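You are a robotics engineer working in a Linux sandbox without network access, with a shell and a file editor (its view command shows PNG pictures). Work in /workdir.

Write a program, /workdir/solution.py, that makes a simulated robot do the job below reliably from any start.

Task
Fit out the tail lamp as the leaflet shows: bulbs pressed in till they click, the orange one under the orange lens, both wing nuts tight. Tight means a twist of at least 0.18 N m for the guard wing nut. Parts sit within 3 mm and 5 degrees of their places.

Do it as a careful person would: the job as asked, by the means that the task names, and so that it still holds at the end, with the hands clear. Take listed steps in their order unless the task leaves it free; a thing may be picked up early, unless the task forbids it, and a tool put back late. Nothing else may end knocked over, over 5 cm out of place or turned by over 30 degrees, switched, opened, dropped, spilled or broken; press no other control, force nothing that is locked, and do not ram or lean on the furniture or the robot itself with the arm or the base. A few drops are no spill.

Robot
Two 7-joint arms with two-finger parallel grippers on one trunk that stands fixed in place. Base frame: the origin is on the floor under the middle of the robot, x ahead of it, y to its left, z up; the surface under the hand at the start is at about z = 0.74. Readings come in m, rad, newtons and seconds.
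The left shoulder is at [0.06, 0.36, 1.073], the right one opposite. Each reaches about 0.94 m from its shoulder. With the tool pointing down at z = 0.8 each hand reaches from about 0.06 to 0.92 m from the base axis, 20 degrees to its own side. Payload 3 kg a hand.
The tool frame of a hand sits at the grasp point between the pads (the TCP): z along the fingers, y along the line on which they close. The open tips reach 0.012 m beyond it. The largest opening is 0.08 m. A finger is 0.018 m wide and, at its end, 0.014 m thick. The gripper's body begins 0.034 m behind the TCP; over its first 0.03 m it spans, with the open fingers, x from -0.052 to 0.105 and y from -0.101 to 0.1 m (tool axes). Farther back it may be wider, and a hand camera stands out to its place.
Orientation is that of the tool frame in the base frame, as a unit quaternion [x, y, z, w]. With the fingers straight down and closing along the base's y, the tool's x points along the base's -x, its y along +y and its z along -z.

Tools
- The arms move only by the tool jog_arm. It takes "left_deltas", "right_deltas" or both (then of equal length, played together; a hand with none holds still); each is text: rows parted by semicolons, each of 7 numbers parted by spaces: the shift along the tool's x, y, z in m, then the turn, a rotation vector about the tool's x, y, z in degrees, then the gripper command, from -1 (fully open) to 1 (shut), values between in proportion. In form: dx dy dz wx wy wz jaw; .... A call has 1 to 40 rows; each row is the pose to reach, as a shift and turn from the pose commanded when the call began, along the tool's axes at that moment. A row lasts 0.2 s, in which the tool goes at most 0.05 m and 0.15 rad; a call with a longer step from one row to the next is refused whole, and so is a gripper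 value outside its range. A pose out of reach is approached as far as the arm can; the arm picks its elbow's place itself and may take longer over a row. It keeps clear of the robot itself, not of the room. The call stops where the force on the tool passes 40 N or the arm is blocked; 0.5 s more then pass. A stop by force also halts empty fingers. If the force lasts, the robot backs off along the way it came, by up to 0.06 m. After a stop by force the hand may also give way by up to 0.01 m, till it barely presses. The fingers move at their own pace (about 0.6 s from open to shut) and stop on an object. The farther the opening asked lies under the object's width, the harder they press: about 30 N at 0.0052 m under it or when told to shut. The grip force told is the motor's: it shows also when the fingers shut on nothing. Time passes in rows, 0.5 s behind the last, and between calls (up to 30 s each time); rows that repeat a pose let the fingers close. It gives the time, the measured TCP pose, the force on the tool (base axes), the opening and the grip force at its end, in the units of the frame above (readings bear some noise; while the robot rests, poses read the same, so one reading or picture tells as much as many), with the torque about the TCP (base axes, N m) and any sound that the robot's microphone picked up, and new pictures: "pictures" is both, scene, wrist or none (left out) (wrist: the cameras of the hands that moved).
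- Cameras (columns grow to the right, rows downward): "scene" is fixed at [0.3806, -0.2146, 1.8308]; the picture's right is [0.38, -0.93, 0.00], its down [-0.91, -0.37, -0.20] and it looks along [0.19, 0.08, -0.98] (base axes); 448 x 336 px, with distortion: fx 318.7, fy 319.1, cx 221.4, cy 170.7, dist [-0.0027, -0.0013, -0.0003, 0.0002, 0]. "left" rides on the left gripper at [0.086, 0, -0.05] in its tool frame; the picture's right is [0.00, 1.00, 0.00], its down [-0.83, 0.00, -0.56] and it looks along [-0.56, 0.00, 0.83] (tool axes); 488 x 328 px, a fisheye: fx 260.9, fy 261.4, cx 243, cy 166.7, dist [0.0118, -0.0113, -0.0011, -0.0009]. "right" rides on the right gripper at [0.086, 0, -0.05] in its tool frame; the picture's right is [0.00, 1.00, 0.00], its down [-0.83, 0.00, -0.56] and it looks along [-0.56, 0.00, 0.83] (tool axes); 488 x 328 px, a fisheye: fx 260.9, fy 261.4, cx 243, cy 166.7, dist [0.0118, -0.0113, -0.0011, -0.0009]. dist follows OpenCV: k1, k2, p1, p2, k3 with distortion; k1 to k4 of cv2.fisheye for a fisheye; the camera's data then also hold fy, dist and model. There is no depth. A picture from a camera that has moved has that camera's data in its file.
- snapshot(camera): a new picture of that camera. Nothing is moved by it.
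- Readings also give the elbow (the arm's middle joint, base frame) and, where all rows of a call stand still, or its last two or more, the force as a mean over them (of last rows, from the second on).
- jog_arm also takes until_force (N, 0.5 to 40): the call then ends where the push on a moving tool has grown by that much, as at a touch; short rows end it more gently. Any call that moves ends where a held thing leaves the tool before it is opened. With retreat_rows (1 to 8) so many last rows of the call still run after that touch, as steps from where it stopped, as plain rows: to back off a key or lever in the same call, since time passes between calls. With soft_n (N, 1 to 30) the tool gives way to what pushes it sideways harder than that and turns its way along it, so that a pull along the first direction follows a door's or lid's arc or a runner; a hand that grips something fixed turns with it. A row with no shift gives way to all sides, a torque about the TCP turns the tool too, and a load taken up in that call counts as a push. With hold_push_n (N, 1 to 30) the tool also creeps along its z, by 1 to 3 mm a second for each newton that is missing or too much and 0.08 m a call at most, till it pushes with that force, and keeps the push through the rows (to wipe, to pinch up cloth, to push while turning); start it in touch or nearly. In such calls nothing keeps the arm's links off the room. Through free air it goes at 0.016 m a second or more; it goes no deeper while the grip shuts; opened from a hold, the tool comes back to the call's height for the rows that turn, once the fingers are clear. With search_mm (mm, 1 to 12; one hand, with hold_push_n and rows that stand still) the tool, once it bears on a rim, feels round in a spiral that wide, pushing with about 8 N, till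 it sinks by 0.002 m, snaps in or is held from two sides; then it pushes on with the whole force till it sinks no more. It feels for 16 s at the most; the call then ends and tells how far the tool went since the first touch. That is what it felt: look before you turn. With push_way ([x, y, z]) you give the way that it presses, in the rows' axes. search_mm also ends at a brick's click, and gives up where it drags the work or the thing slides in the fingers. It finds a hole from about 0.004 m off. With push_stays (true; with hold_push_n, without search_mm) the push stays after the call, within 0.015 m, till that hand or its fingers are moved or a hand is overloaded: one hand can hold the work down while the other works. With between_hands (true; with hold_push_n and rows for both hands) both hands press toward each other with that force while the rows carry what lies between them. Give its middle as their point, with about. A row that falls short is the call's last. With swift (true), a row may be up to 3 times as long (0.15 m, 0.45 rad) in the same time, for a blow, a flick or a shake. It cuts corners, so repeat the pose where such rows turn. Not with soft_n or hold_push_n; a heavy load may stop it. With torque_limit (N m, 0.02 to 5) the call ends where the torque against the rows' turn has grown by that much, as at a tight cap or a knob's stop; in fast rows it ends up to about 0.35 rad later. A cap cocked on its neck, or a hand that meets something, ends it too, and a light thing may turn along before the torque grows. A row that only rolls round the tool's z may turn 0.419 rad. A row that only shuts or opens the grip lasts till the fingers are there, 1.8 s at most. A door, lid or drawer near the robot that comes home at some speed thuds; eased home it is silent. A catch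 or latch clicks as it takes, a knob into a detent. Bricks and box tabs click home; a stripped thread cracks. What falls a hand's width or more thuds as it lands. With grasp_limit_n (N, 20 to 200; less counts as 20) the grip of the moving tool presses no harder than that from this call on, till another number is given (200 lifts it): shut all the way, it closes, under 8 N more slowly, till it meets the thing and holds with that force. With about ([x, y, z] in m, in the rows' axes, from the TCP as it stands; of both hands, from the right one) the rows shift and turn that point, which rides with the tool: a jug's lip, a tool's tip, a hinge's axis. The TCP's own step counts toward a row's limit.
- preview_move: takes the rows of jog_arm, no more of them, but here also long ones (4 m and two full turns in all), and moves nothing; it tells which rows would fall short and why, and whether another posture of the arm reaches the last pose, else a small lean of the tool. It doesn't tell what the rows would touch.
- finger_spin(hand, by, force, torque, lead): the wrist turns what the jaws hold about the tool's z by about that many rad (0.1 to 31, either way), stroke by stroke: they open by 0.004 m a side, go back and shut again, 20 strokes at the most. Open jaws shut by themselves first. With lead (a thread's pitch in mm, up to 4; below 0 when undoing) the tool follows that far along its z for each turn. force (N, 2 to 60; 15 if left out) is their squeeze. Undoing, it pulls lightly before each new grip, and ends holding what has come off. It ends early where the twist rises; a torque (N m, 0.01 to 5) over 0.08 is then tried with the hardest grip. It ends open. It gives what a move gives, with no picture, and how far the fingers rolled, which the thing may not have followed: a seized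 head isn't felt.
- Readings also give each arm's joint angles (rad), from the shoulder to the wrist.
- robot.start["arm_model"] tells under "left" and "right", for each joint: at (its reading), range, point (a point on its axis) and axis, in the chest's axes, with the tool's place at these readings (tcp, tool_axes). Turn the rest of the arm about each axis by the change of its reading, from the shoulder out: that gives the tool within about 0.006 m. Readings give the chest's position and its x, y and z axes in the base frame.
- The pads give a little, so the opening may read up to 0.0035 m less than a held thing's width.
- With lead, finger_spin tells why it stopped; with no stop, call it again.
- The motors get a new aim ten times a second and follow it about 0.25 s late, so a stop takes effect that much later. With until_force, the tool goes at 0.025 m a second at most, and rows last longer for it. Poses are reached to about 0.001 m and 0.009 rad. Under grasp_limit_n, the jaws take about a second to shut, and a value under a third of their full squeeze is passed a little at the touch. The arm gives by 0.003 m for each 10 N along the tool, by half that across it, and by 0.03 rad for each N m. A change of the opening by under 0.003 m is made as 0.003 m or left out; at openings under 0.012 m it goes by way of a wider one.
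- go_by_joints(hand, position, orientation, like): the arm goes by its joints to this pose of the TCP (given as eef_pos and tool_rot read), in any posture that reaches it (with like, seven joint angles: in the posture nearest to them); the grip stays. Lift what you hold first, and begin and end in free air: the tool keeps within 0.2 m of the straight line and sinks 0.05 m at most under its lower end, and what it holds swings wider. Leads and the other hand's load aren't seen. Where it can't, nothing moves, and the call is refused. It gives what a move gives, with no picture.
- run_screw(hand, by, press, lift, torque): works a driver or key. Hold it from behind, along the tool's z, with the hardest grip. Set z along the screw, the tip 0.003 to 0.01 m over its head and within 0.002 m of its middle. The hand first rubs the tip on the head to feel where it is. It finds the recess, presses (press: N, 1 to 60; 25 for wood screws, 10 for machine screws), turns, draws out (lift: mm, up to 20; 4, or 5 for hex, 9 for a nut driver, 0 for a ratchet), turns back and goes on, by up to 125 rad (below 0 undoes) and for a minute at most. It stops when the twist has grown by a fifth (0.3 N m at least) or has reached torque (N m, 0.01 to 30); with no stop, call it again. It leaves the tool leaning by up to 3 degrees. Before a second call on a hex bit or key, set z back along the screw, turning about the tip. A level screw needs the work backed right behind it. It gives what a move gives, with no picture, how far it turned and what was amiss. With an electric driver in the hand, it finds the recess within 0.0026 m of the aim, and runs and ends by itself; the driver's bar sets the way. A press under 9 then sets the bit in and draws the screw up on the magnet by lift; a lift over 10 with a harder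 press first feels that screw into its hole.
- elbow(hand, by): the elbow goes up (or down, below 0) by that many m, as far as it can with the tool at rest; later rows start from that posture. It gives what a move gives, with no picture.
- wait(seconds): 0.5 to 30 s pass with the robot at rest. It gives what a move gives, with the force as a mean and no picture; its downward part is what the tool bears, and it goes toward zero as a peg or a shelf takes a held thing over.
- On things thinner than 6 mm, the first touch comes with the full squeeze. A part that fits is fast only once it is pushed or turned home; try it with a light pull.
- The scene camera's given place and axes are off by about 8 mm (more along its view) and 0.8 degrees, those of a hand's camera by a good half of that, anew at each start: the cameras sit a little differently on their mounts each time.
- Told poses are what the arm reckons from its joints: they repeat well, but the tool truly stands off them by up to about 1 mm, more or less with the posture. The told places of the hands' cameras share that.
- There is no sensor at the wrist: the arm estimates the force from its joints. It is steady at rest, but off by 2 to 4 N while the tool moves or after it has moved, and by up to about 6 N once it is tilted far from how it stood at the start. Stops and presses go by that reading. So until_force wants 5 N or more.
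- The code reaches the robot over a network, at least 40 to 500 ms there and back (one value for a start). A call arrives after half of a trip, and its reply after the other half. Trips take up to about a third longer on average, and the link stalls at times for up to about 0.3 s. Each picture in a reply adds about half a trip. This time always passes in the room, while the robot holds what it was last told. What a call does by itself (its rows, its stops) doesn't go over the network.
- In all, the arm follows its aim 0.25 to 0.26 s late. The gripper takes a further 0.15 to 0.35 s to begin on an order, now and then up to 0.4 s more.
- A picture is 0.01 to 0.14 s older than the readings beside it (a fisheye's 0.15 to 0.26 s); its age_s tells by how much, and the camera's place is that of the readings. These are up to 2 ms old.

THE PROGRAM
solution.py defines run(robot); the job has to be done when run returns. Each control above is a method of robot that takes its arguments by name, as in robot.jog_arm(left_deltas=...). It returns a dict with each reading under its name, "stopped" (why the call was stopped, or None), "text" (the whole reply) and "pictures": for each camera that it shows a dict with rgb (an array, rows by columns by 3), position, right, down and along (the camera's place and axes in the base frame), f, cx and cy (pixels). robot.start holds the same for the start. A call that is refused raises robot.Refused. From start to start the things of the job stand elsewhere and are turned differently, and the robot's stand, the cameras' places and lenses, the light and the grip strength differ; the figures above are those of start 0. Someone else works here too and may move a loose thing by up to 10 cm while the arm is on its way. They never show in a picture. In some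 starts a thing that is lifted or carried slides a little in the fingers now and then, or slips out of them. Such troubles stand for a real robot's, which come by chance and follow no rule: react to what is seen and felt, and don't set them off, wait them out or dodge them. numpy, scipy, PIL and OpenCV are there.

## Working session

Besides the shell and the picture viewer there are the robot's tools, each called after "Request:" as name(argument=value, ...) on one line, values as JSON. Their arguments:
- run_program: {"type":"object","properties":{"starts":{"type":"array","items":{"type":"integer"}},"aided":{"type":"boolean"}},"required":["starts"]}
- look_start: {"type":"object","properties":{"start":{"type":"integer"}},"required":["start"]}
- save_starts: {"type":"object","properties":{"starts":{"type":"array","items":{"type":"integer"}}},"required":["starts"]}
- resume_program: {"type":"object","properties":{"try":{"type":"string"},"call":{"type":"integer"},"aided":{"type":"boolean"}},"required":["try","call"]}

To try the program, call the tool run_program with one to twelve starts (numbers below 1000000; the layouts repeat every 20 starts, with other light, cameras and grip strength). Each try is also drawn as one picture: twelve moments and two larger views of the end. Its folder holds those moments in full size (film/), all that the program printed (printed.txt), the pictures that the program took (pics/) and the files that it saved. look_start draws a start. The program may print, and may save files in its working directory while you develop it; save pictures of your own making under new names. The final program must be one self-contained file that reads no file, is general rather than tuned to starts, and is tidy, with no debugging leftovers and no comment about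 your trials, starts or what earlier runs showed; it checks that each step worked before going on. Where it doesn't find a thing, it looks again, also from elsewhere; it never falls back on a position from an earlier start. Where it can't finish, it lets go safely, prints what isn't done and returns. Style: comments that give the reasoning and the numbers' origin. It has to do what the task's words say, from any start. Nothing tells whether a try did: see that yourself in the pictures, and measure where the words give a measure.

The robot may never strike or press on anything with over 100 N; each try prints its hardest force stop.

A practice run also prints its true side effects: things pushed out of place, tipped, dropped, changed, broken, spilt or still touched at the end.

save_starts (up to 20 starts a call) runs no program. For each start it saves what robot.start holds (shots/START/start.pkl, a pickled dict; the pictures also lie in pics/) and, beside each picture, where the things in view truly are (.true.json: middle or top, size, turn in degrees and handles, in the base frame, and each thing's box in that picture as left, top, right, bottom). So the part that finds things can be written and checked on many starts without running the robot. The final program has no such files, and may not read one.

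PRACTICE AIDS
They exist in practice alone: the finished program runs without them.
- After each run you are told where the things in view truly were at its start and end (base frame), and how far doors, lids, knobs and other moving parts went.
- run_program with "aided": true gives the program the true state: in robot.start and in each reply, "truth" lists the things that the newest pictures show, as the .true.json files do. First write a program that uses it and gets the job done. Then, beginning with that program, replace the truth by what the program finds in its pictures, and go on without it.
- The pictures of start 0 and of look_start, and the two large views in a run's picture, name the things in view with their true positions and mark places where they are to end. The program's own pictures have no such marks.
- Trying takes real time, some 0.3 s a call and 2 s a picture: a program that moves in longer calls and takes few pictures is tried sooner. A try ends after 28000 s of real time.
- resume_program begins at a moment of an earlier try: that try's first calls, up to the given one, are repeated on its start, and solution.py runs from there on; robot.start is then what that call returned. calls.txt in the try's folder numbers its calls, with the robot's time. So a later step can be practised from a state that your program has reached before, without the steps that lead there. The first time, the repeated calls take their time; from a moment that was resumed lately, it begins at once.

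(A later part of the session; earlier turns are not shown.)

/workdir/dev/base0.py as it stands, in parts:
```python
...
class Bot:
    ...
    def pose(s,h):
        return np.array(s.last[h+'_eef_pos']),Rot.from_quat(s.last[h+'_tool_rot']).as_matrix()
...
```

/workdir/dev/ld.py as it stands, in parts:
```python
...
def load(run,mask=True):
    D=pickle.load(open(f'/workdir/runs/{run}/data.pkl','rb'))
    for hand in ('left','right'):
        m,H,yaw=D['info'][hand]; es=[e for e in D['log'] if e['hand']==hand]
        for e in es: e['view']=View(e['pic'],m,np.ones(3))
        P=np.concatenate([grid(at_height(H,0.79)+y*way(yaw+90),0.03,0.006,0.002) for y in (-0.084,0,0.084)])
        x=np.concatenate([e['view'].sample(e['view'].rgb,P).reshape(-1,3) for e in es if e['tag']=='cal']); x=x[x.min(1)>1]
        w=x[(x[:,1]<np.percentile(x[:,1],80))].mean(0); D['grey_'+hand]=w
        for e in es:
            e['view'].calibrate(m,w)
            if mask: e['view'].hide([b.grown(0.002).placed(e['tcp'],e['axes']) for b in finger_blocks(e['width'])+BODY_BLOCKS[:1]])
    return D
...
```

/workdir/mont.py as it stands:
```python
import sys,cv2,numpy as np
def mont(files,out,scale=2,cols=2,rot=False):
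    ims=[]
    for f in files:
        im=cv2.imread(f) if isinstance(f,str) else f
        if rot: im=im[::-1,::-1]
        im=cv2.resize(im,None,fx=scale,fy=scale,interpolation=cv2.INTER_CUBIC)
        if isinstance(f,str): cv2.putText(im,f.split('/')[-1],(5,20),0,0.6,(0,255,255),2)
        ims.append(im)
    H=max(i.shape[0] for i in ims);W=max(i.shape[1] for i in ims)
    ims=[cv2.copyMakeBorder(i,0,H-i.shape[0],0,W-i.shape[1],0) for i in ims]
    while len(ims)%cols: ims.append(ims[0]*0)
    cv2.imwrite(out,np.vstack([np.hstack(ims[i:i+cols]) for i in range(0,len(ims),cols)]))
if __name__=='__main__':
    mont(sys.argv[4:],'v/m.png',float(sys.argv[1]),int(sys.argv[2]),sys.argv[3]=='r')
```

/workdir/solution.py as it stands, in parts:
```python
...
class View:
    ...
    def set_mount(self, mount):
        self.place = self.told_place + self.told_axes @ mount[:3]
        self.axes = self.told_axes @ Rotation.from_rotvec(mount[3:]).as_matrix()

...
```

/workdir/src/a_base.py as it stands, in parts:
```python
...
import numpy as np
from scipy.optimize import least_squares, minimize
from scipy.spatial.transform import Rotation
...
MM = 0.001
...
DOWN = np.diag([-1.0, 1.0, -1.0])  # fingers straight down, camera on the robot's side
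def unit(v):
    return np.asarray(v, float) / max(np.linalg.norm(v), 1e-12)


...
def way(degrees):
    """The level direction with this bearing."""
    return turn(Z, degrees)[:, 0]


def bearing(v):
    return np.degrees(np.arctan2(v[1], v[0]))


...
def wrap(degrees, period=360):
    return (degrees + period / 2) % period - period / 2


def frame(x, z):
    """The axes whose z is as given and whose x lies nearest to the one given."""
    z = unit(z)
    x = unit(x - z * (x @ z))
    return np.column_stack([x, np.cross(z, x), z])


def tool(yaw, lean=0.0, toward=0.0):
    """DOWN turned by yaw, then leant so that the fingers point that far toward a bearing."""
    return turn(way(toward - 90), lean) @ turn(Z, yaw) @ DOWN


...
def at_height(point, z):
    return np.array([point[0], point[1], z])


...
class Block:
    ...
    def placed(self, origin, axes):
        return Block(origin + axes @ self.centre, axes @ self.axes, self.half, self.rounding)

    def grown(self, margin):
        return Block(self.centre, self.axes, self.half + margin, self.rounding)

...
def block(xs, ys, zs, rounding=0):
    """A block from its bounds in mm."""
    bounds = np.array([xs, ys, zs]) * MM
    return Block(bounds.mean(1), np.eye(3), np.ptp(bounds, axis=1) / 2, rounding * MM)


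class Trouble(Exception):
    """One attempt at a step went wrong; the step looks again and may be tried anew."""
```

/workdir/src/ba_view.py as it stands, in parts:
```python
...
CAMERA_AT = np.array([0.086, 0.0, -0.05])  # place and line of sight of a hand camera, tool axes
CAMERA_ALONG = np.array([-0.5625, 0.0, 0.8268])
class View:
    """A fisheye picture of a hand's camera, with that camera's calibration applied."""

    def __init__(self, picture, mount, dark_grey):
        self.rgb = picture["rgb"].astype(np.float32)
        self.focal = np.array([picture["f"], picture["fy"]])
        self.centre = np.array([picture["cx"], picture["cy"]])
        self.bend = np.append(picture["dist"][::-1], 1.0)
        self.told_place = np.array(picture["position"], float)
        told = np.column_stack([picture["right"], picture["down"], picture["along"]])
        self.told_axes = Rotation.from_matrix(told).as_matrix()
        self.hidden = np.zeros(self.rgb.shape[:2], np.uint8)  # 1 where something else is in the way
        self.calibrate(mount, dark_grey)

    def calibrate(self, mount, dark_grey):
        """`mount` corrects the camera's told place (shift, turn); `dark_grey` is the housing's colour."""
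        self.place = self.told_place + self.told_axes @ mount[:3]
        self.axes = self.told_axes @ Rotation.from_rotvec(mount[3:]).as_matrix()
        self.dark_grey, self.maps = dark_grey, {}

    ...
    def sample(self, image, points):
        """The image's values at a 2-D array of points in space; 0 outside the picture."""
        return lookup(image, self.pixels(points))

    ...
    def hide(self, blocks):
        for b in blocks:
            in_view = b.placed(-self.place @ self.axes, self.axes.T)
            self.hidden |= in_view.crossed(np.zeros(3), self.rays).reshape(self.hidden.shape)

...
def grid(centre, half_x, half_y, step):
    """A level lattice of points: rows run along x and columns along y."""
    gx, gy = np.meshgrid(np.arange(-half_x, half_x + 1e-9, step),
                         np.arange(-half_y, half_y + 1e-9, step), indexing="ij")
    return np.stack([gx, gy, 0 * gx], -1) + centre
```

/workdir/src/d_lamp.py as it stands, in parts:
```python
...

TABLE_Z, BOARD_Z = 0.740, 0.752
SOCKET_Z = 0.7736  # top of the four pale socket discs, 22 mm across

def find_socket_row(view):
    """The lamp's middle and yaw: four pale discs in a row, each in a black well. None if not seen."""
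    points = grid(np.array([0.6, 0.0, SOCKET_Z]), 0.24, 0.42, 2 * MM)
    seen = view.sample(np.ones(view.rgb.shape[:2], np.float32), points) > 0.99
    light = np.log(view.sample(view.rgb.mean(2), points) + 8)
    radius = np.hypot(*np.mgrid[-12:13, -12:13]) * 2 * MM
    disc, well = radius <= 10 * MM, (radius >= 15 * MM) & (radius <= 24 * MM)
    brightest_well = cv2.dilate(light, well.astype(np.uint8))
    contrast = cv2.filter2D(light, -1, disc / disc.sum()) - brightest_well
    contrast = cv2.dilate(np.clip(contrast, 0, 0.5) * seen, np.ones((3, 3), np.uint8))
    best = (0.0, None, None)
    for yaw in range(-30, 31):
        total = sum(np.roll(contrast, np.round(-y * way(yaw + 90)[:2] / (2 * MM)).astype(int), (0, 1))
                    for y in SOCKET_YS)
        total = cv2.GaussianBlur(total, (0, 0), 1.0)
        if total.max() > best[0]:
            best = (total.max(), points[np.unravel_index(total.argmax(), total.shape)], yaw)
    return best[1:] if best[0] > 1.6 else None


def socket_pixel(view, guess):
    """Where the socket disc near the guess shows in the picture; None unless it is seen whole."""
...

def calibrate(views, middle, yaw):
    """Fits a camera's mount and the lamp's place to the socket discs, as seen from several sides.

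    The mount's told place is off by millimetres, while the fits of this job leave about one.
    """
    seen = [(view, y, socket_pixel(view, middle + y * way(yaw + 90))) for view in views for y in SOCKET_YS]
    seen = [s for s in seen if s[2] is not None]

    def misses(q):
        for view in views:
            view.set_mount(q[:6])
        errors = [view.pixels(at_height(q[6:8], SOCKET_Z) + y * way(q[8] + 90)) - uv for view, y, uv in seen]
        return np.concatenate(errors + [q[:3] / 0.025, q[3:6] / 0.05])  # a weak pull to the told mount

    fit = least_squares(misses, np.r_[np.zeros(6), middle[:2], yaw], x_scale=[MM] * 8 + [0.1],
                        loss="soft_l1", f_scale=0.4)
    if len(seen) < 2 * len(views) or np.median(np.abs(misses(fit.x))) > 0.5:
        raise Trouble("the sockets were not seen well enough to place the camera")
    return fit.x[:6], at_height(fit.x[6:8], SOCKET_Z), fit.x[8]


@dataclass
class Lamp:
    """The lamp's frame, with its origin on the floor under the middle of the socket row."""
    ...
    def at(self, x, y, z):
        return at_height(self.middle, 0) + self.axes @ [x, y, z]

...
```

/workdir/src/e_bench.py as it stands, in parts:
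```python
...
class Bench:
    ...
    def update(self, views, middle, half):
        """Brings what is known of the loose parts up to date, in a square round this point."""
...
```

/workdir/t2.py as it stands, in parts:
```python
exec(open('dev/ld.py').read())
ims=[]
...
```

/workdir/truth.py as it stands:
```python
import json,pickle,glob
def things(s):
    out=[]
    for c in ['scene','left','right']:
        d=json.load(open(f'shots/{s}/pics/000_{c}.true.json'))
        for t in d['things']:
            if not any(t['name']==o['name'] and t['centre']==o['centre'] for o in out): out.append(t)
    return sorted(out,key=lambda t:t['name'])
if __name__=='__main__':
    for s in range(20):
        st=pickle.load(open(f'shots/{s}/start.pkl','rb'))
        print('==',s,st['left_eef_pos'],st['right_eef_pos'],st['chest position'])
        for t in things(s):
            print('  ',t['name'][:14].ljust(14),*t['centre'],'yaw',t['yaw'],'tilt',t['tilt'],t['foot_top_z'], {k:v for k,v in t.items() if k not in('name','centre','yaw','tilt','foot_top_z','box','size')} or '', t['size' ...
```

```bash
cd /workdir && tail -n +22 runs/016_start0/printed.txt | cut -c1-130 | tail -52; tail -c 1300 runs/007_start0/printed.txt; python3 truth.py | grep -E "==|bulb|nut|bowl|hous" | cut -c1-90 | awk '/==/{printf "\n%s: ",$2; next} {n=$1; if($1=="guard") printf "N(%s %s %s y%s t%s) ",$4,$5,$6,$8,$10; else if($1=="tail") printf "H(%s %s) ",$4,$5; else if ($1=="reflector") {if($9>1) printf "W(%s %s t%s) ",$3,$4,$9} else printf "%s(%s %s %s y%s t%s) ",substr($1,1,1),$3,$4,$5,$7,$9}'
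```

```text
('in', 6) 730.8 [0.6034, 0.147, 0.8229] 83.0 F [1.4, 1.0, 1.4] Tz 0.09 w 0.0084 0.0 None
108 734.3 [0.6033, 0.1467, 0.8231] -25.4 F [0.2, -1.8, 0.4] Tz 0.11 w 0.0088 1.5 None
198 737.4 [0.6032, 0.1473, 0.8224] -114.8 F [0.0, -0.3, -0.1] Tz 0.1 w 0.0088 1.2 None
('in', 7) 742.6 [0.6029, 0.1471, 0.8226] 82.8 F [0.5, 1.6, 0.3] Tz 0.2 w 0.0084 0.0 None
108 746.0 [0.6026, 0.1468, 0.8229] -25.1 F [0.4, -1.6, -0.9] Tz 0.05 w 0.0088 0.3 None
198 749.0 [0.6032, 0.1477, 0.8218] -115.1 F [-0.4, 1.2, 0.1] Tz 0.02 w 0.0088 0.2 None
('in', 8) 754.4 [0.6032, 0.1473, 0.8212] 82.8 F [0.1, 0.8, 0.3] Tz 0.12 w 0.0084 0.0 None
108 757.9 [0.6032, 0.1468, 0.8216] -25.1 F [0.0, 1.9, 0.0] Tz 0.04 w 0.0088 1.9 None
198 760.9 [0.603, 0.1471, 0.8223] -114.9 F [-0.4, 1.3, -0.2] Tz 0.13 w 0.0088 1.0 None
   NUT [0.603, 0.147, 0.808] 83.0 0
('in', 9) 766.5 [0.6031, 0.1475, 0.8208] 82.7 F [0.1, 0.9, 0.3] Tz 0.09 w 0.0084 0.0 None
48 768.4 [0.603, 0.1469, 0.8218] 34.9 F [0.1, 0.8, -0.7] Tz 0.04 w 0.0092 1.6 None
78 769.8 [0.603, 0.1467, 0.8215] 5.0 F [0.3, 0.5, -1.1] Tz 0.15 w 0.0088 0.8 None
108 771.2 [0.6036, 0.1466, 0.8212] -25.0 F [-0.8, -1.3, -1.5] Tz 0.09 w 0.0088 0.9 None
138 772.7 [0.6021, 0.1475, 0.8213] -54.8 F [-0.2, -2.1, -0.6] Tz 0.05 w 0.0088 1.1 None
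168 774.1 [0.6032, 0.1476, 0.8209] -84.9 F [-2.0, -0.1, -0.5] Tz -0.14 w 0.0088 1.3 None
198 776.1 [0.6037, 0.1465, 0.8207] -115.3 F [0.5, 0.6, -0.8] Tz -0.15 w 0.0088 0.0 None
('in', 10) 781.2 [0.6027, 0.1479, 0.8211] 82.8 F [1.2, 0.7, 0.6] Tz 0.07 w 0.0088 0.3 None
48 783.9 [0.6033, 0.147, 0.8212] 34.9 F [0.5, 0.3, 0.1] Tz 0.03 w 0.0092 0.0 None
78 786.0 [0.6041, 0.1468, 0.8208] 4.9 F [0.3, -0.1, -1.4] Tz 0.05 w 0.0084 0.1 None
108 788.2 [0.6024, 0.1473, 0.8204] -25.1 F [0.9, 1.0, -1.1] Tz 0.01 w 0.0088 0.0 None
138 790.4 [0.6031, 0.147, 0.8209] -54.7 F [0.6, 1.3, -1.3] Tz 0.07 w 0.0092 0.1 None
168 792.5 [0.6029, 0.147, 0.8205] -85.4 F [1.5, 1.5, 0.4] Tz -0.04 w 0.0124 0.1 None
198 794.9 [0.6031, 0.1473, 0.8201] -114.9 F [0.2, 1.4, -1.2] Tz 0.01 w 0.0096 0.1 None
('in', 11) 800.2 [0.6027, 0.1461, 0.8201] 82.8 F [1.1, 1.2, -0.1] Tz 0.14 w 0.0096 0.0 None
48 803.3 [0.6034, 0.1476, 0.8204] 35.7 F [0.3, -0.4, -0.5] Tz 0.37 w 0.012 16.2 None
   NUT [0.603, 0.147, 0.807] 63.0 0
0 804.8 [0.6035, 0.1477, 0.8206] 32.9 F [0.3, -0.4, 0.0] Tz 0.5 w 0.012 18.9 None
1 806.0 [0.6036, 0.1478, 0.8206] 29.8 F [0.2, -0.3, -0.1] Tz 0.52 w 0.012 18.7 None
   NUT [0.603, 0.147, 0.807] 58.0 0
2 807.5 [0.6036, 0.1478, 0.8207] 26.9 F [2.9, 0.3, -0.4] Tz 0.47 w 0.0124 19.5 None
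3 809.3 [0.6036, 0.1478, 0.8208] 23.5 F [3.2, 0.9, -0.7] Tz 0.46 w 0.0128 18.1 None
   NUT [0.603, 0.147, 0.807] 53.0 0
4 810.8 [0.6037, 0.1477, 0.8208] 21.0 F [3.9, 2.2, -0.6] Tz 0.45 w 0.0128 18.9 None
5 812.6 [0.6035, 0.1476, 0.8208] 18.1 F [3.6, 2.1, -0.1] Tz 0.65 w 0.0124 29.6 None
   NUT [0.603, 0.147, 0.807] 47.0 0
6 814.0 [0.6035, 0.1474, 0.8208] 14.5 F [3.2, 2.4, 1.8] Tz 0.5 w 0.0132 19.6 None
7 815.9 [0.6032, 0.1471, 0.8207] 12.0 F [3.1, 2.4, 2.8] Tz 0.61 w 0.0124 30.1 None
   NUT [0.603, 0.147, 0.807] 42.0 0
8 817.8 [0.6029, 0.1469, 0.8205] 8.4 F [2.5, -0.7, 2.1] Tz 0.68 w 0.0128 30.0 None
9 819.0 [0.603, 0.1469, 0.8205] 5.5 F [2.5, -0.6, 1.5] Tz 0.37 w 0.0136 19.9 None
   NUT [0.603, 0.147, 0.807] 37.0 0
10 821.0 [0.6033, 0.1471, 0.8205] 3.2 F [0.8, -3.6, 3.8] Tz 0.65 w 0.0128 29.2 None
11 822.7 [0.6037, 0.1474, 0.8206] -0.2 F [-0.1, -3.3, 4.2] Tz 0.74 w 0.0144 30.3 None
   NUT [0.603, 0.147, 0.807] 34.0 0
12 824.2 [0.6039, 0.1476, 0.8206] -2.3 F [2.0, -3.3, 3.1] Tz 1.04 w 0.0152 29.1 None
13 825.4 [0.604, 0.1478, 0.8205] -6.0 F [5.8, -4.0, 2.3] Tz 1.56 w 0.0168 29.8 None
   NUT [0.603, 0.147, 0.807] 34.0 0
14 826.9 [0.6044, 0.148, 0.8206] -8.6 F [8.0, -4.4, 2.6] Tz 1.68 w 0.0184 30.0 None
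15 828.6 [0.6034, 0.1498, 0.82] -15.1 F [7.1, 1.7, 2.7] Tz 0.25 w 0.0152 18.1 None
   NUT [0.596, 0.147, 0.807] 35.0 0
t_joint angles: [-0.305, -0.312, 0.422, 2.435, 0.152, 1.0, 0.012]
left_elbow: [0.046, 0.3201, 1.3971]
right_eef_pos: [0.6038, 0.0959, 0.8031]
right_tool_rot: [0.288, 0.957, 0.011, 0.001]
right_contact_force: [-11.3, -7.0, 27.8]
right_mean force: [-9.96, -6.01, 24.32]
right_wrist_torque: [-0.39, 0.04, 0.06]
right_gripper_width: 0.0188
right_finger_force: 30.1
right_joint angles: [1.047, 0.899, -0.433, 1.508, 0.48, 0.819, 1.018]
right_elbow: [0.237, -0.1231, 1.2111]
right joints allow a turn about the tool's z of: [1.222, -5.236]
chest position: [-0.0008, -0.0004, 1.0731]
chest axes: [[1.0, 0.0, 0.0008], [0.0, 1.0, 0.0003], [-0.0008, -0.0003, 1.0]]
heard: snap
   TRUE orange bulb [0.603, 0.096, 0.787] 90.0 1
['stopped', 'text', 'time', 'left_eef_pos', 'left_tool_rot', 'left_contact_force', 'left_mean force', 'left_wrist_torque', 'left_gripper_width', 'left_finger_force', 'left_joint angles', 'left_elbow', 'right_eef_pos', 'right_tool_rot', 'right_contact_force', 'right_mean force', 'right_wrist_torque', 'right_gripper_width', 'right_finger_force', 'right_joint angles', 'right_elbow', "right joints allow a turn about the tool's z of", 'chest position', 'chest axes', 'heard', 'truth', 'pictures']
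right grip 0.0256 0.0 [-1.0, 1.3, 0.6]
   TRUE orange bulb [0.603, 0.096, 0.787] 90.0 0

0: c(0.496 0.086 0.75 y-85.0 t90) c(0.557 0.239 0.762 y-154.0 t90) c(0.519 0.232 0.75 y114.0 t90) N(0.686 0.269 0.759 y113.0 t90) N(0.732 0.249 0.759 y8.0 t90) o(0.624 0.402 0.75 y88.0 t90) W(0.543 -0.421 t24) H(0.599 -0.024) 
1: c(0.497 0.256 0.75 y-5.0 t90) c(0.491 0.144 0.75 y15.0 t90) c(0.561 0.211 0.762 y102.0 t90) N(0.701 0.201 0.759 y14.0 t90) N(0.812 0.195 0.759 y-90.0 t90) o(0.64 0.259 0.762 y-99.0 t90) W(0.525 -0.333 t15) W(0.642 -0.485 t25) H(0.599 -0.074) 
2: c(0.583 0.369 0.762 y-66.0 t90) c(0.474 0.167 0.75 y151.0 t90) c(0.441 0.295 0.75 y-98.0 t90) N(0.654 0.41 0.759 y-30.0 t90) N(0.715 0.374 0.759 y171.0 t90) o(0.461 0.359 0.75 y98.0 t90) W(0.478 -0.295 t17) W(0.558 -0.388 t23) H(0.549 0.026) 
3: c(0.449 0.075 0.75 y-50.0 t90) c(0.587 0.337 0.762 y-95.0 t90) c(0.46 0.312 0.75 y148.0 t90) N(0.644 0.355 0.759 y163.0 t90) N(0.707 0.284 0.759 y44.0 t90) o(0.466 0.219 0.75 y-162.0 t90) H(0.549 -0.024) 
4: c(0.45 0.072 0.75 y-49.0 t90) c(0.459 -0.092 0.75 y-130.0 t90) c(0.445 0.032 0.75 y-82.0 t90) N(0.727 0.31 0.759 y103.0 t90) N(0.758 0.18 0.759 y174.0 t90) o(0.597 0.283 0.762 y-140.0 t90) H(0.549 -0.074) 
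5: c(0.639 0.335 0.762 y-82.0 t90) c(0.617 0.266 0.762 y-151.0 t90) c(0.714 0.45 0.75 y77.0 t90) N(0.841 0.202 0.759 y-58.0 t90) N(0.895 0.194 0.759 y-84.0 t90) o(0.573 0.225 0.75 y-79.0 t90) H(0.649 -0.024) 
6: c(0.619 0.292 0.762 y129.0 t90) c(0.503 0.2 0.75 y-7.0 t90) c(0.586 0.385 0.762 y-159.0 t90) N(0.69 0.279 0.759 y-11.0 t90) N(0.69 0.366 0.759 y87.0 t90) o(0.493 0.349 0.75 y116.0 t90) H(0.599 0.026) 
7: c(0.449 0.347 0.75 y-161.0 t90) c(0.515 0.261 0.75 y-21.0 t90) c(0.642 0.387 0.762 y115.0 t90) N(0.767 0.365 0.759 y-3.0 t90) N(0.727 0.315 0.759 y11.0 t90) o(0.548 0.326 0.762 y162.0 t89) H(0.599 0.026) 
8: c(0.596 0.389 0.762 y-151.0 t90) c(0.512 -0.031 0.75 y21.0 t90) c(0.5 0.339 0.75 y131.0 t90) N(0.786 0.27 0.759 y115.0 t90) N(0.709 0.312 0.759 y-163.0 t90) o(0.653 0.358 0.762 y-43.0 t90) H(0.599 0.026) 
9: c(0.498 0.159 0.75 y-143.0 t90) c(0.621 0.22 0.762 y166.0 t90) c(0.493 0.208 0.75 y169.0 t90) N(0.776 0.328 0.75 y-68.0 t70) N(0.713 0.273 0.759 y134.0 t90) o(0.631 0.296 0.762 y-156.0 t90) H(0.599 -0.074) 
10: c(0.635 0.318 0.762 y161.0 t90) c(0.535 0.312 0.757 y152.0 t123) c(0.529 0.226 0.75 y-76.0 t90) N(0.785 0.208 0.759 y-50.0 t90) N(0.678 0.348 0.759 y-116.0 t90) o(0.653 0.194 0.762 y-76.0 t90) H(0.599 -0.024) 
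11: c(0.516 0.225 0.75 y-99.0 t90) c(0.615 0.358 0.762 y-3.0 t91) c(0.507 0.277 0.75 y153.0 t90) N(0.815 0.261 0.759 y-151.0 t90) N(0.69 0.272 0.759 y-25.0 t90) o(0.565 0.342 0.762 y-108.0 t90) H(0.599 -0.024) 
12: c(0.561 0.028 0.75 y-95.0 t90) c(0.568 0.269 0.75 y-31.0 t90) c(0.586 0.217 0.757 y-155.0 t122) N(0.738 0.213 0.759 y-56.0 t90) N(0.872 0.226 0.759 y23.0 t90) o(0.579 0.315 0.756 y153.0 t67) W(0.574 -0.478 t15) W(0.801 -0.485 t26) H(0.649 -0.074) 
13: c(0.499 0.233 0.75 y35.0 t90) c(0.559 0.385 0.75 y-66.0 t90) c(0.685 0.407 0.762 y-151.0 t90) N(0.845 0.371 0.759 y-47.0 t90) N(0.882 0.314 0.759 y-146.0 t90) o(0.566 0.127 0.75 y-103.0 t90) H(0.649 0.026) 
14: c(0.471 0.362 0.75 y-166.0 t90) c(0.56 0.288 0.762 y-171.0 t90) c(0.529 0.339 0.762 y179.0 t90) N(0.621 0.338 0.759 y127.0 t90) N(0.641 0.272 0.759 y19.0 t90) o(0.468 -0.02 0.75 y-56.0 t90) W(0.479 -0.284 t17) W(0.468 -0.398 t13) H(0.549 -0.024) 
15: c(0.485 0.263 0.757 y-162.0 t122) c(0.563 0.203 0.762 y-34.0 t90) c(0.587 0.244 0.762 y-47.0 t90) N(0.709 0.355 0.759 y138.0 t90) N(0.702 0.303 0.759 y55.0 t90) o(0.462 0.22 0.75 y66.0 t90) H(0.549 -0.024) 
16: c(0.535 0.329 0.762 y-94.0 t90) c(0.574 0.234 0.762 y-26.0 t90) c(0.478 0.241 0.75 y120.0 t90) N(0.618 0.379 0.749 y-72.0 t82) N(0.785 0.256 0.759 y49.0 t90) o(0.458 0.165 0.75 y54.0 t90) W(0.478 -0.421 t17) H(0.549 -0.024) 
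17: c(0.666 0.272 0.762 y-45.0 t90) c(0.536 0.233 0.75 y-16.0 t90) c(0.667 0.316 0.762 y163.0 t90) N(0.753 0.273 0.759 y16.0 t90) N(0.718 0.37 0.758 y158.0 t90) o(0.63 0.309 0.762 y-92.0 t90) W(0.699 -0.435 t26) H(0.649 -0.024) 
18: c(0.499 0.282 0.762 y119.0 t90) c(0.527 0.249 0.762 y113.0 t90) c(0.568 0.332 0.762 y-172.0 t90) N(0.729 0.261 0.759 y51.0 t90) N(0.775 0.207 0.759 y-56.0 t90) o(0.46 -0.014 0.75 y-173.0 t90) H(0.549 -0.025) 
19: c(0.454 0.19 0.75 y54.0 t90) c(0.591 0.263 0.762 y121.0 t91) c(0.453 0.06 0.75 y9.0 t90) N(0.735 0.135 0.759 y-2.0 t90) N(0.659 0.257 0.759 y40.0 t90) o(0.57 0.113 0.762 y-176.0 t90) H(0.549 -0.124) 
```

```bash
cd /workdir && python3 - <<'E'
import sys; sys.path.insert(0,'.')
from mont import mont
import glob
print(sorted(glob.glob('runs/006_start0/pics/*.png')))
fs=sorted(glob.glob('runs/006_start0/pics/*.png'))[-10:]+sorted(glob.glob('runs/007_start0/pics/*.png'))[-2:]
mont(fs,'v/m.png',1,4)
E
```

```text
['runs/006_start0/pics/000_left.png', 'runs/006_start0/pics/000_right.png', 'runs/006_start0/pics/000_scene.png', 'runs/006_start0/pics/004_right.png', 'runs/006_start0/pics/008_right.png', 'runs/006_start0/pics/013_right.png', 'runs/006_start0/pics/049_left.png', 'runs/006_start0/pics/052_left.png', 'runs/006_start0/pics/055_left.png', 'runs/006_start0/pics/064_left.png', 'runs/006_start0/pics/071_right.png', 'runs/006_start0/pics/080_right.png', 'runs/006_start0/pics/081_left.png', 'runs/006_start0/pics/083_right.png', 'runs/006_start0/pics/084_left.png', 'runs/006_start0/pics/086_left.png', 'runs/006_start0/pics/088_right.png', 'runs/006_start0/pics/091_left.png', 'runs/006_start0/pics/093_left.png']
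```

View /workdir/v/m.png

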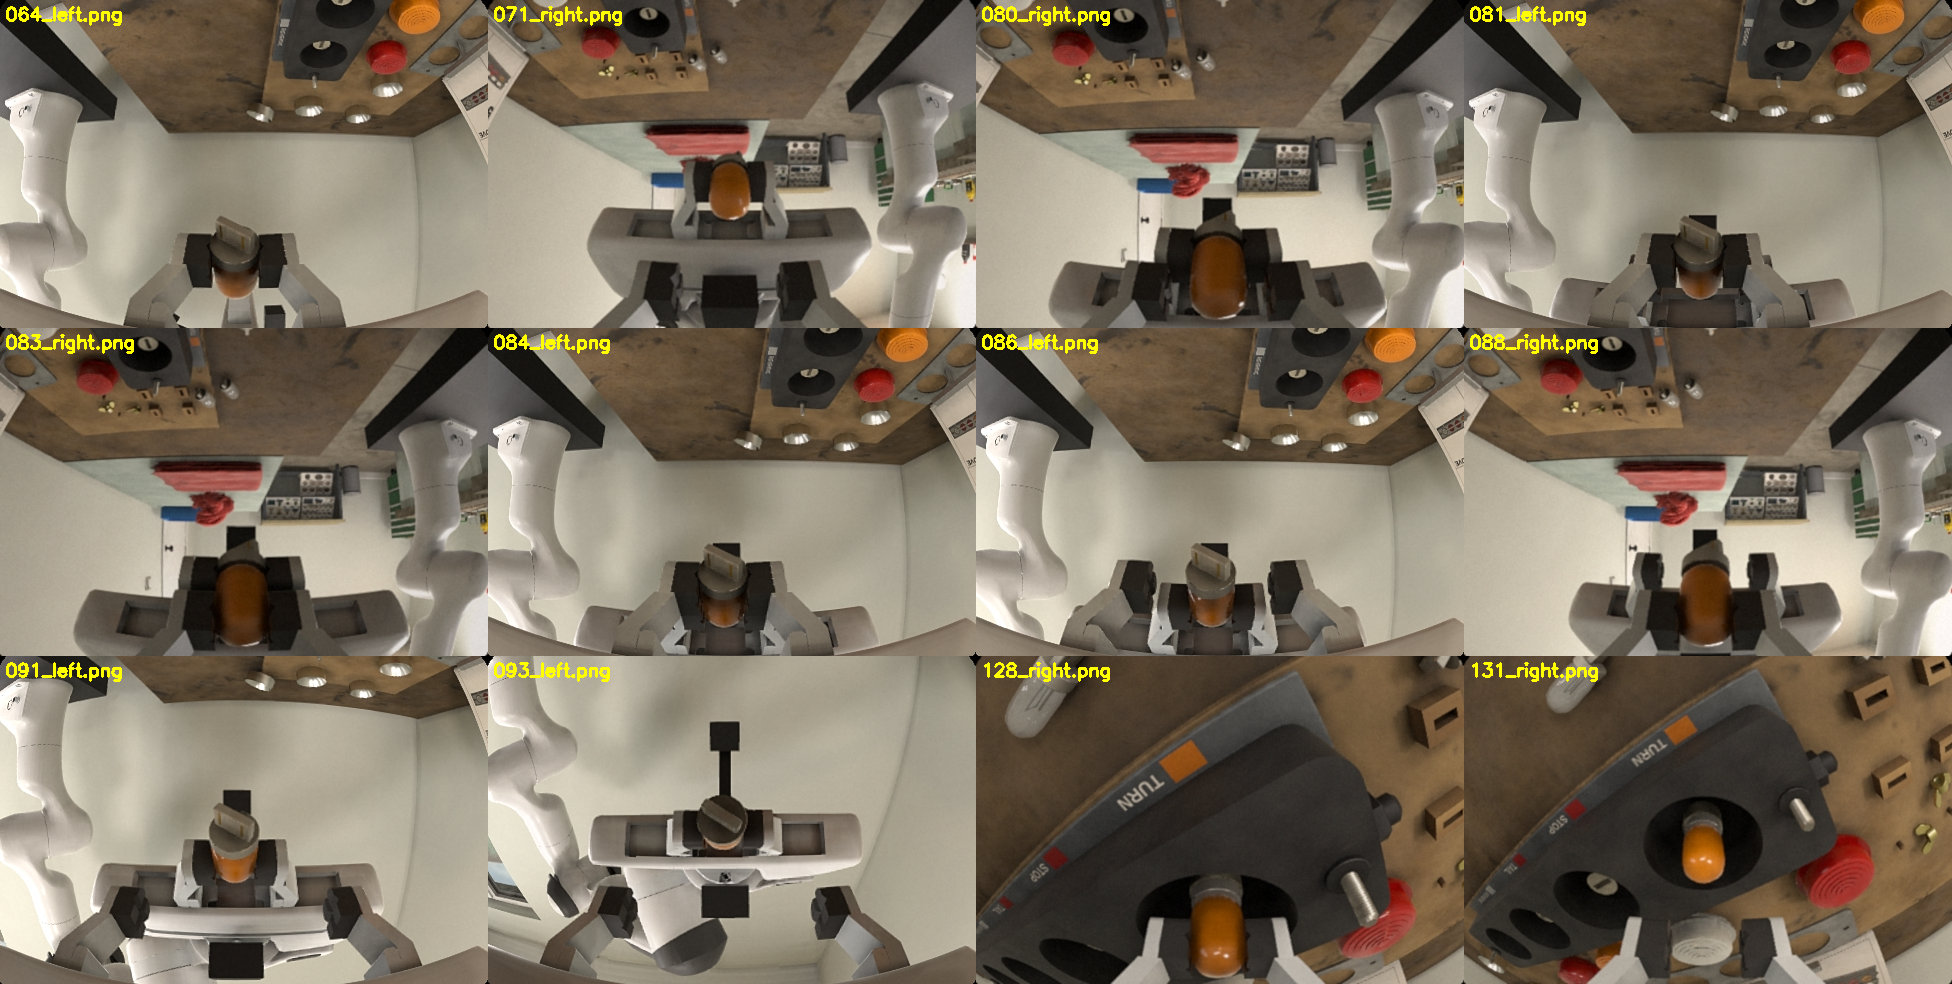

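```bash
cd /workdir && python3 - <<'E'
import sys; sys.path.insert(0,'.')
from mont import mont
import glob,cv2
im=cv2.imread('runs/006_start0/pics/093_left.png')[118:218,185:285]
a=cv2.resize(cv2.convertScaleAbs(im,alpha=2.0),(328,328),interpolation=cv2.INTER_CUBIC)
fs=sorted(glob.glob('runs/008_start0/pics/*.png'))[3:]
print(fs)
mont([a]+fs[:11],'v/m.png',1,4)
E
```

```text
['runs/008_start0/pics/164_right.png', 'runs/008_start0/pics/169_right.png', 'runs/008_start0/pics/180_right.png', 'runs/008_start0/pics/185_right.png', 'runs/008_start0/pics/200_right.png', 'runs/008_start0/pics/204_right.png', 'runs/008_start0/pics/220_right.png', 'runs/008_start0/pics/224_right.png', 'runs/008_start0/pics/239_right.png', 'runs/008_start0/pics/244_right.png', 'runs/008_start0/pics/260_left.png', 'runs/008_start0/pics/264_left.png', 'runs/008_start0/pics/268_left.png', 'runs/008_start0/pics/271_right.png', 'runs/008_start0/pics/282_scene.png']
```

View /workdir/v/m.png

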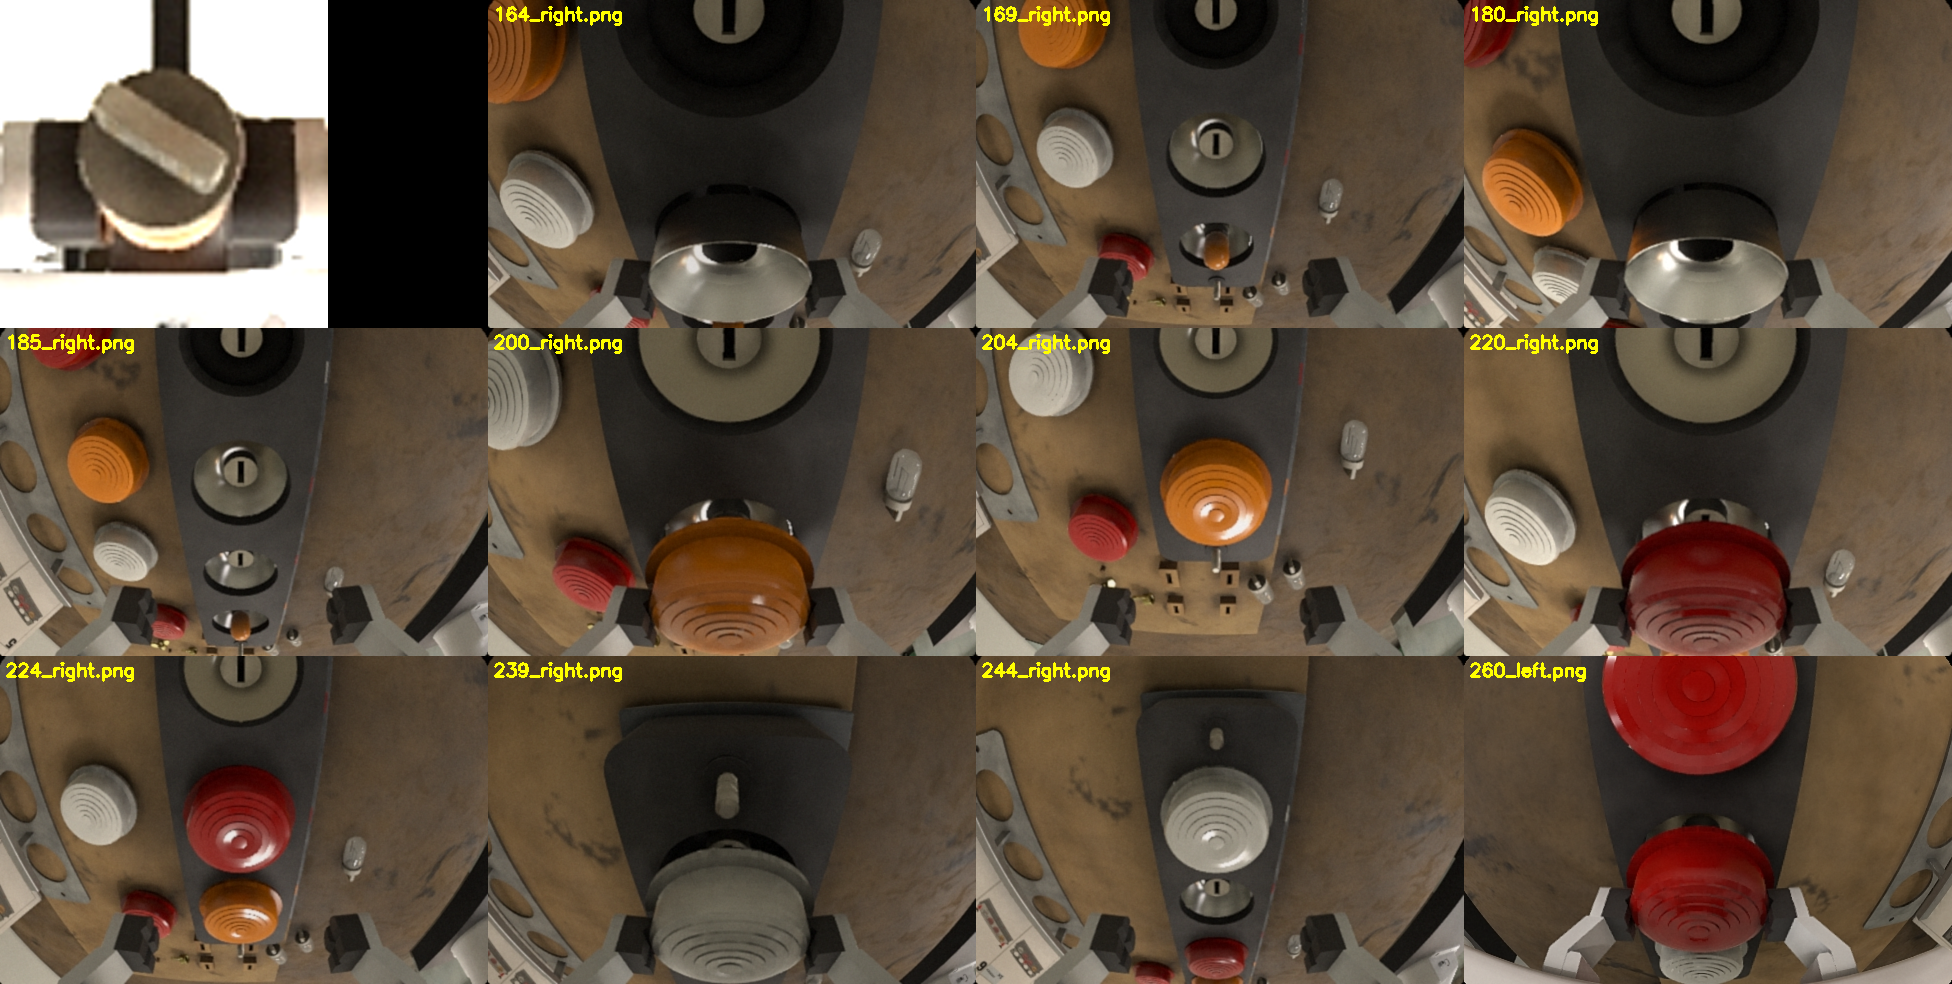

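```bash
cd /workdir && cp -r src dev/src_v1 && python3 - <<'E'
import re
def sub(f,a,b):
    s=open(f).read(); assert a in s,(f,a); open(f,'w').write(s.replace(a,b))
sub('src/a_base.py','from scipy.optimize import least_squares, minimize','from scipy.optimize import least_squares')
sub('src/ba_view.py','''    def __init__(self, picture, mount, dark_grey):
''','''    def __init__(self, picture, mount, dark_grey, bias):
''')
sub('src/ba_view.py','np.array(picture["position"], float)','picture["position"] - bias')
sub('dev/ld.py',"View(e['pic'],m,np.ones(3))","View(e['pic'],m,np.ones(3),np.zeros(3))")
sub('src/d_lamp.py','view.set_mount(q[:6])','view.calibrate(q[:6], view.dark_grey)')
sub('src/d_lamp.py','''    return fit.x[:6], at_height(fit.x[6:8], SOCKET_Z), fit.x[8]

''','''    return fit.x[:6], Lamp(at_height(fit.x[6:8], SOCKET_Z), fit.x[8])


def housing_colour(views, lamp):
    """The mean colour of the housing's top between the wells, without its glints."""
    strips = np.concatenate([grid(lamp.at(0, y, HOUSING_Z), 0.03, 0.006, 2 * MM) for y in (-0.084, 0, 0.084)])
    colours = np.concatenate([view.sample(view.rgb, strips).reshape(-1, 3) for view in views])
    colours = colours[colours.min(1) > 1]
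    return colours[colours[:, 1] <= np.percentile(colours[:, 1], 80)].mean(0)

''')
sub('src/d_lamp.py','TABLE_Z, BOARD_Z = 0.740, 0.752','TABLE_Z, BOARD_Z, HOUSING_Z = 0.740, 0.752, 0.790')
sub('src/d_lamp.py','def calibrate(views, middle, yaw):','def calibrate(views, rough):')
sub('src/d_lamp.py','socket_pixel(view, middle + y * way(yaw + 90))','socket_pixel(view, rough.at(0, y, SOCKET_Z))')
sub('src/d_lamp.py','np.r_[np.zeros(6), middle[:2], yaw], x_scale','np.r_[np.zeros(6), rough.middle[:2], rough.yaw], x_scale')
sub('src/d_lamp.py','''    return best[1:] if best[0] > 1.6 else None''','''    return Lamp(*best[1:]) if best[0] > 1.6 else None''')
sub('src/d_lamp.py','''"""The lamp's middle and yaw: four pale''','''"""The lamp, roughly: four pale''')
s=open('src/d_lamp.py').read()
i=s.index('@dataclass\nclass Lamp'); lamp=s[i:]; s=s[:i]
s=s.replace('def find_socket_row',lamp+'def find_socket_row')
open('src/d_lamp.py','w').write(s)
E
cat > src/c_hand.py <<'E'
# ------------------------------------------------------------------------------------------------
# Arms
# ------------------------------------------------------------------------------------------------

# The hand's shape in its tool frame: the gripper's body, a bracket, the camera and the wrist.
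BODY_BLOCKS = [block((-20, 20), (-102, 102), (-110, -34)), block((-52, -20), (-16, 16), (-80, -45)),
               block((20, 112), (-13, 13), (-85, -50)), block((-48, 48), (-48, 48), (-230, -110), 48)]
FINGERTIP = 0.012  # beyond the TCP


def finger_blocks(opening):
    """Both fingers in the tool frame; each slants outward from its pad up to the body."""
    w = opening / MM / 2
    return [block((-x, x), (side * (w + inner), side * (w + outer)), zs) for side in (1, -1)
            for x, inner, outer, zs in ((9, 0, 14, (-8, 12)), (10, 3, 20, (-17, -8)), (11, 6, 27, (-34, -17)))]


def sighting(point, distance, axes):
    """The pose with these axes that has the point in the middle of the hand's picture."""
    return point - axes @ (CAMERA_AT + CAMERA_ALONG * distance), axes


class Hand:
    """One arm with its gripper and camera. A pose is (TCP, tool axes) in the base frame."""

    def __init__(self, robot, readings, name):
        self.robot, self.readings, self.name = robot, readings, name
        self.side = 1 if name == "left" else -1
        self.shoulder = np.array([0.06, 0.36 * self.side, 1.073])
        self.opening = self.width  # the opening last asked for
        self.held = None  # the part in the fingers, told in the tool frame
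        # Set by calibration: the camera's seat and colour cast, and what this arm tells too much.
        self.mount, self.dark_grey, self.bias = np.zeros(6), np.ones(3), np.zeros(3)

    def read(self, key):
        return self.readings[f"{self.name}_{key}"]

    @property
    def tcp(self):
        return self.read("eef_pos") - self.bias

    @property
    def axes(self):
        return Rotation.from_quat(self.read("tool_rot")).as_matrix()

    @property
    def width(self):
        return self.read("gripper_width")

    @property
    def blocks(self):
        return [b.placed(self.tcp, self.axes) for b in finger_blocks(self.width) + BODY_BLOCKS]

    def outward(self, point):
        return bearing(point - self.shoulder)

    def easy_yaw(self, point):
        """The yaw at which the last joint stands in the middle of its range of 328 degrees."""
        return self.outward(point) - 45 * self.side

    def lean_and_yaw(self, point, axes):
        """Splits an orientation; the yaw is unwrapped so that no turn runs through the joint's stop."""
        hinge = np.cross(-Z, axes[:, 2])
        lean = unit(hinge) * np.arctan2(np.linalg.norm(hinge), -axes[2, 2])
        yaw = bearing(Rotation.from_rotvec(-lean).as_matrix() @ axes @ DOWN[:, 0])
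        easy = self.easy_yaw(point)
        return lean, easy + wrap(yaw - easy)

    def wring(self, point, axes):
        """How far the last joint stands from the middle of its range in this pose."""
        return abs(self.lean_and_yaw(point, axes)[1] - self.easy_yaw(point))

    def within_reach(self, point, axes):
        """A quick test, from the arm's model.

        The wrist lies 0.21 m behind the TCP and 0.088 m off the tool's axis, and the stretched arm
        puts it 0.719 m from the shoulder.
        """
        along, *across = (point - 0.21 * axes[:, 2] - self.shoulder) @ axes[:, ::-1]
        return np.hypot(np.hypot(*across) - 0.088, along) < 0.711 and self.wring(point, axes) < 154

    def reaches(self, pose):
        """The robot's own test of a pose."""
        rows = self.steps([pose], stride=0.15, swing=30.0)
        return "fall short" not in self.robot.preview_move(**self.deltas(rows))["text"]

    def steps(self, poses, stride=0.045, swing=8.0):
        """Cuts the way through the poses into rows of at most this stride and swing."""
        rows, (p0, r0) = [], (self.tcp, self.axes)
        for p1, r1 in poses:
            (lean0, yaw0), (lean1, yaw1) = self.lean_and_yaw(p0, r0), self.lean_and_yaw(p1, r1)
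            angle = np.degrees(np.linalg.norm(lean1 - lean0)) + abs(yaw1 - yaw0)
            count = int(max(1, np.ceil(np.linalg.norm(p1 - p0) / stride), np.ceil(angle / swing)))
            for f in np.arange(1, count + 1) / count:
                lean = Rotation.from_rotvec(lean0 + f * (lean1 - lean0)).as_matrix()
                rows.append((p0 + f * (p1 - p0), lean @ tool(yaw0 + f * (yaw1 - yaw0))))
            p0, r0 = p1, r1
        return rows

    def deltas(self, rows):
        p0, r0 = self.tcp, self.axes
        jaw = np.clip(1 - self.opening / 0.04, -1, 1)
        numbers = [[*(r0.T @ (p - p0)), *Rotation.from_matrix(r0.T @ r).as_rotvec(degrees=True), jaw]
                   for p, r in rows]
        return {f"{self.name}_deltas": ";".join(" ".join(f"{v:.5f}" for v in row) for row in numbers)}

    def jog(self, deltas, **options):
        """One call; tells why it was stopped ('' if it wasn't)."""
        width = self.width
        try:
            reply = self.robot.jog_arm(**deltas, **options)
        except self.robot.Refused as refusal:
            raise Trouble(f"a move was refused: {refusal}")
        self.readings.clear()
        self.readings.update(reply)
        stopped = reply["stopped"] or ""
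        if self.held and ("left the tool" in stopped or self.width < 0.4 * width):
            name, self.held = self.held.kind.name, None
            raise Trouble(f"the {name} slipped out of the {self.name} hand")
        return stopped

    def play(self, rows, **options):
        for first in range(0, len(rows), 40):
            stopped = self.jog(self.deltas(rows[first:first + 40]), **options)
            if stopped:
                return stopped
        return ""

    def move(self, *poses, stride=0.045):
        """Goes through free air. Each pose is told twice, so that the arm doesn't cut the corner."""
        stopped = self.play(self.steps([pose for pose in poses for _ in range(2)], stride))
        if stopped or np.linalg.norm(self.tcp - poses[-1][0]) > 0.012:
            raise Trouble(f"the {self.name} hand did not get where it was sent ({stopped or 'out of reach'})")

    def shift(self, by, stride=0.02):
        self.move((self.tcp + by, self.axes), stride=stride)

    def home_in(self, pose):
        """The joints stick a little, so the arm lands up to a millimetre off; it is sent again if so."""
        for _ in range(4):
            if np.linalg.norm(self.tcp - pose[0]) < 0.6 * MM:
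                return
            self.play(self.steps([pose, pose]))

    def feel(self, pose, force=8, stride=0.004):
        """Goes slowly toward the pose till it touches; tells how far short it stopped."""
        self.play(self.steps([pose], stride), until_force=force)
        return np.linalg.norm(self.tcp - pose[0])

    def stand(self, rows=1, **options):
        """Rows that don't move, for the grip or for the robot's own ways of pressing."""
        row = f"0 0 0 0 0 0 {np.clip(1 - self.opening / 0.04, -1, 1):.4f}"
        return self.jog({f"{self.name}_deltas": ";".join([row] * rows)}, **options)

    def shut(self, force):
        self.opening = 0.0
        self.stand(grasp_limit_n=force)

    def open(self, opening):
        self.held, self.opening = None, opening
        self.stand()

    def look(self):
        """A new picture, with the hand's own fingers and body masked."""
        view = View(self.robot.snapshot(camera=self.name)["pictures"][self.name], self.mount, self.dark_grey, self.bias)
        view.hide([b.grown(2 * MM) for b in self.blocks[:7]])
        return view


E
cat src/d_lamp.py | head -40; grep -n "left_eef_pos" -r runs/016_start0/solution.py | head -2; python3 -c "
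import pickle; d=pickle.load(open('runs/016_start0/0.pkl','rb')); print({k:type(v) for k,v in d['last'].items()}); print({k:type(v) for k,v in d['pic'].items()})"
```

```text
# ------------------------------------------------------------------------------------------------
# Finding the lamp, and with it the true seat of each hand camera
# ------------------------------------------------------------------------------------------------

TABLE_Z, BOARD_Z, HOUSING_Z = 0.740, 0.752, 0.790
SOCKET_Z = 0.7736  # top of the four pale socket discs, 22 mm across


@dataclass
class Lamp:
    """The lamp's frame, with its origin on the floor under the middle of the socket row."""
    middle: np.ndarray
    yaw: float

    @property
    def axes(self):
        return turn(Z, self.yaw)

    def at(self, x, y, z):
        return at_height(self.middle, 0) + self.axes @ [x, y, z]

    def place(self, blocks):
        return [b.placed(self.at(0, 0, 0), self.axes) for b in blocks]


def find_socket_row(view):
    """The lamp, roughly: four pale discs in a row, each in a black well. None if not seen."""
    points = grid(np.array([0.6, 0.0, SOCKET_Z]), 0.24, 0.42, 2 * MM)
    seen = view.sample(np.ones(view.rgb.shape[:2], np.float32), points) > 0.99
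    light = np.log(view.sample(view.rgb.mean(2), points) + 8)
    radius = np.hypot(*np.mgrid[-12:13, -12:13]) * 2 * MM
    disc, well = radius <= 10 * MM, (radius >= 15 * MM) & (radius <= 24 * MM)
    brightest_well = cv2.dilate(light, well.astype(np.uint8))
    contrast = cv2.filter2D(light, -1, disc / disc.sum()) - brightest_well
    contrast = cv2.dilate(np.clip(contrast, 0, 0.5) * seen, np.ones((3, 3), np.uint8))
    best = (0.0, None, None)
    for yaw in range(-30, 31):
        total = sum(np.roll(contrast, np.round(-y * way(yaw + 90)[:2] / (2 * MM)).astype(int), (0, 1))
                    for y in SOCKET_YS)
        total = cv2.GaussianBlur(total, (0, 0), 1.0)
{'stopped': <class 'NoneType'>, 'text': <class 'str'>, 'time': <class 'float'>, 'left_eef_pos': <class 'list'>, 'left_tool_rot': <class 'list'>, 'left_contact_force': <class 'list'>, 'left_wrist_torque': <class 'list'>, 'left_gripper_width': <class 'float'>, 'left_finger_force': <class 'float'>, 'left_joint angles': <class 'list'>, 'left_elbow': <class 'list'>, 'right_eef_pos': <class 'list'>, 'right_tool_rot': <class 'list'>, 'right_contact_force': <class 'list'>, 'right_wrist_torque': <class 'list'>, 'right_gripper_width': <class 'float'>, 'right_finger_force': <class 'float'>, 'right_joint angles': <class 'list'>, 'right_elbow': <class 'list'>, "left joints allow a turn about the tool's z of": <class 'list'>, 'chest position': <class 'list'>, 'chest axes': <class 'list'>, 'stops so far': <class 'str'>, 'truth': <class 'list'>}
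{'position': <class 'numpy.ndarray'>, 'right': <class 'numpy.ndarray'>, 'down': <class 'numpy.ndarray'>, 'along': <class 'numpy.ndarray'>, 'f': <class 'float'>, 'cx': <class 'float'>, 'cy': <class 'float'>, 'fy': <class 'float'>, 'dist': <class 'numpy.ndarray'>, 'model': <class 'str'>, 'age_s': <class 'float'>, 'rgb': <class 'numpy.ndarray'>}
```

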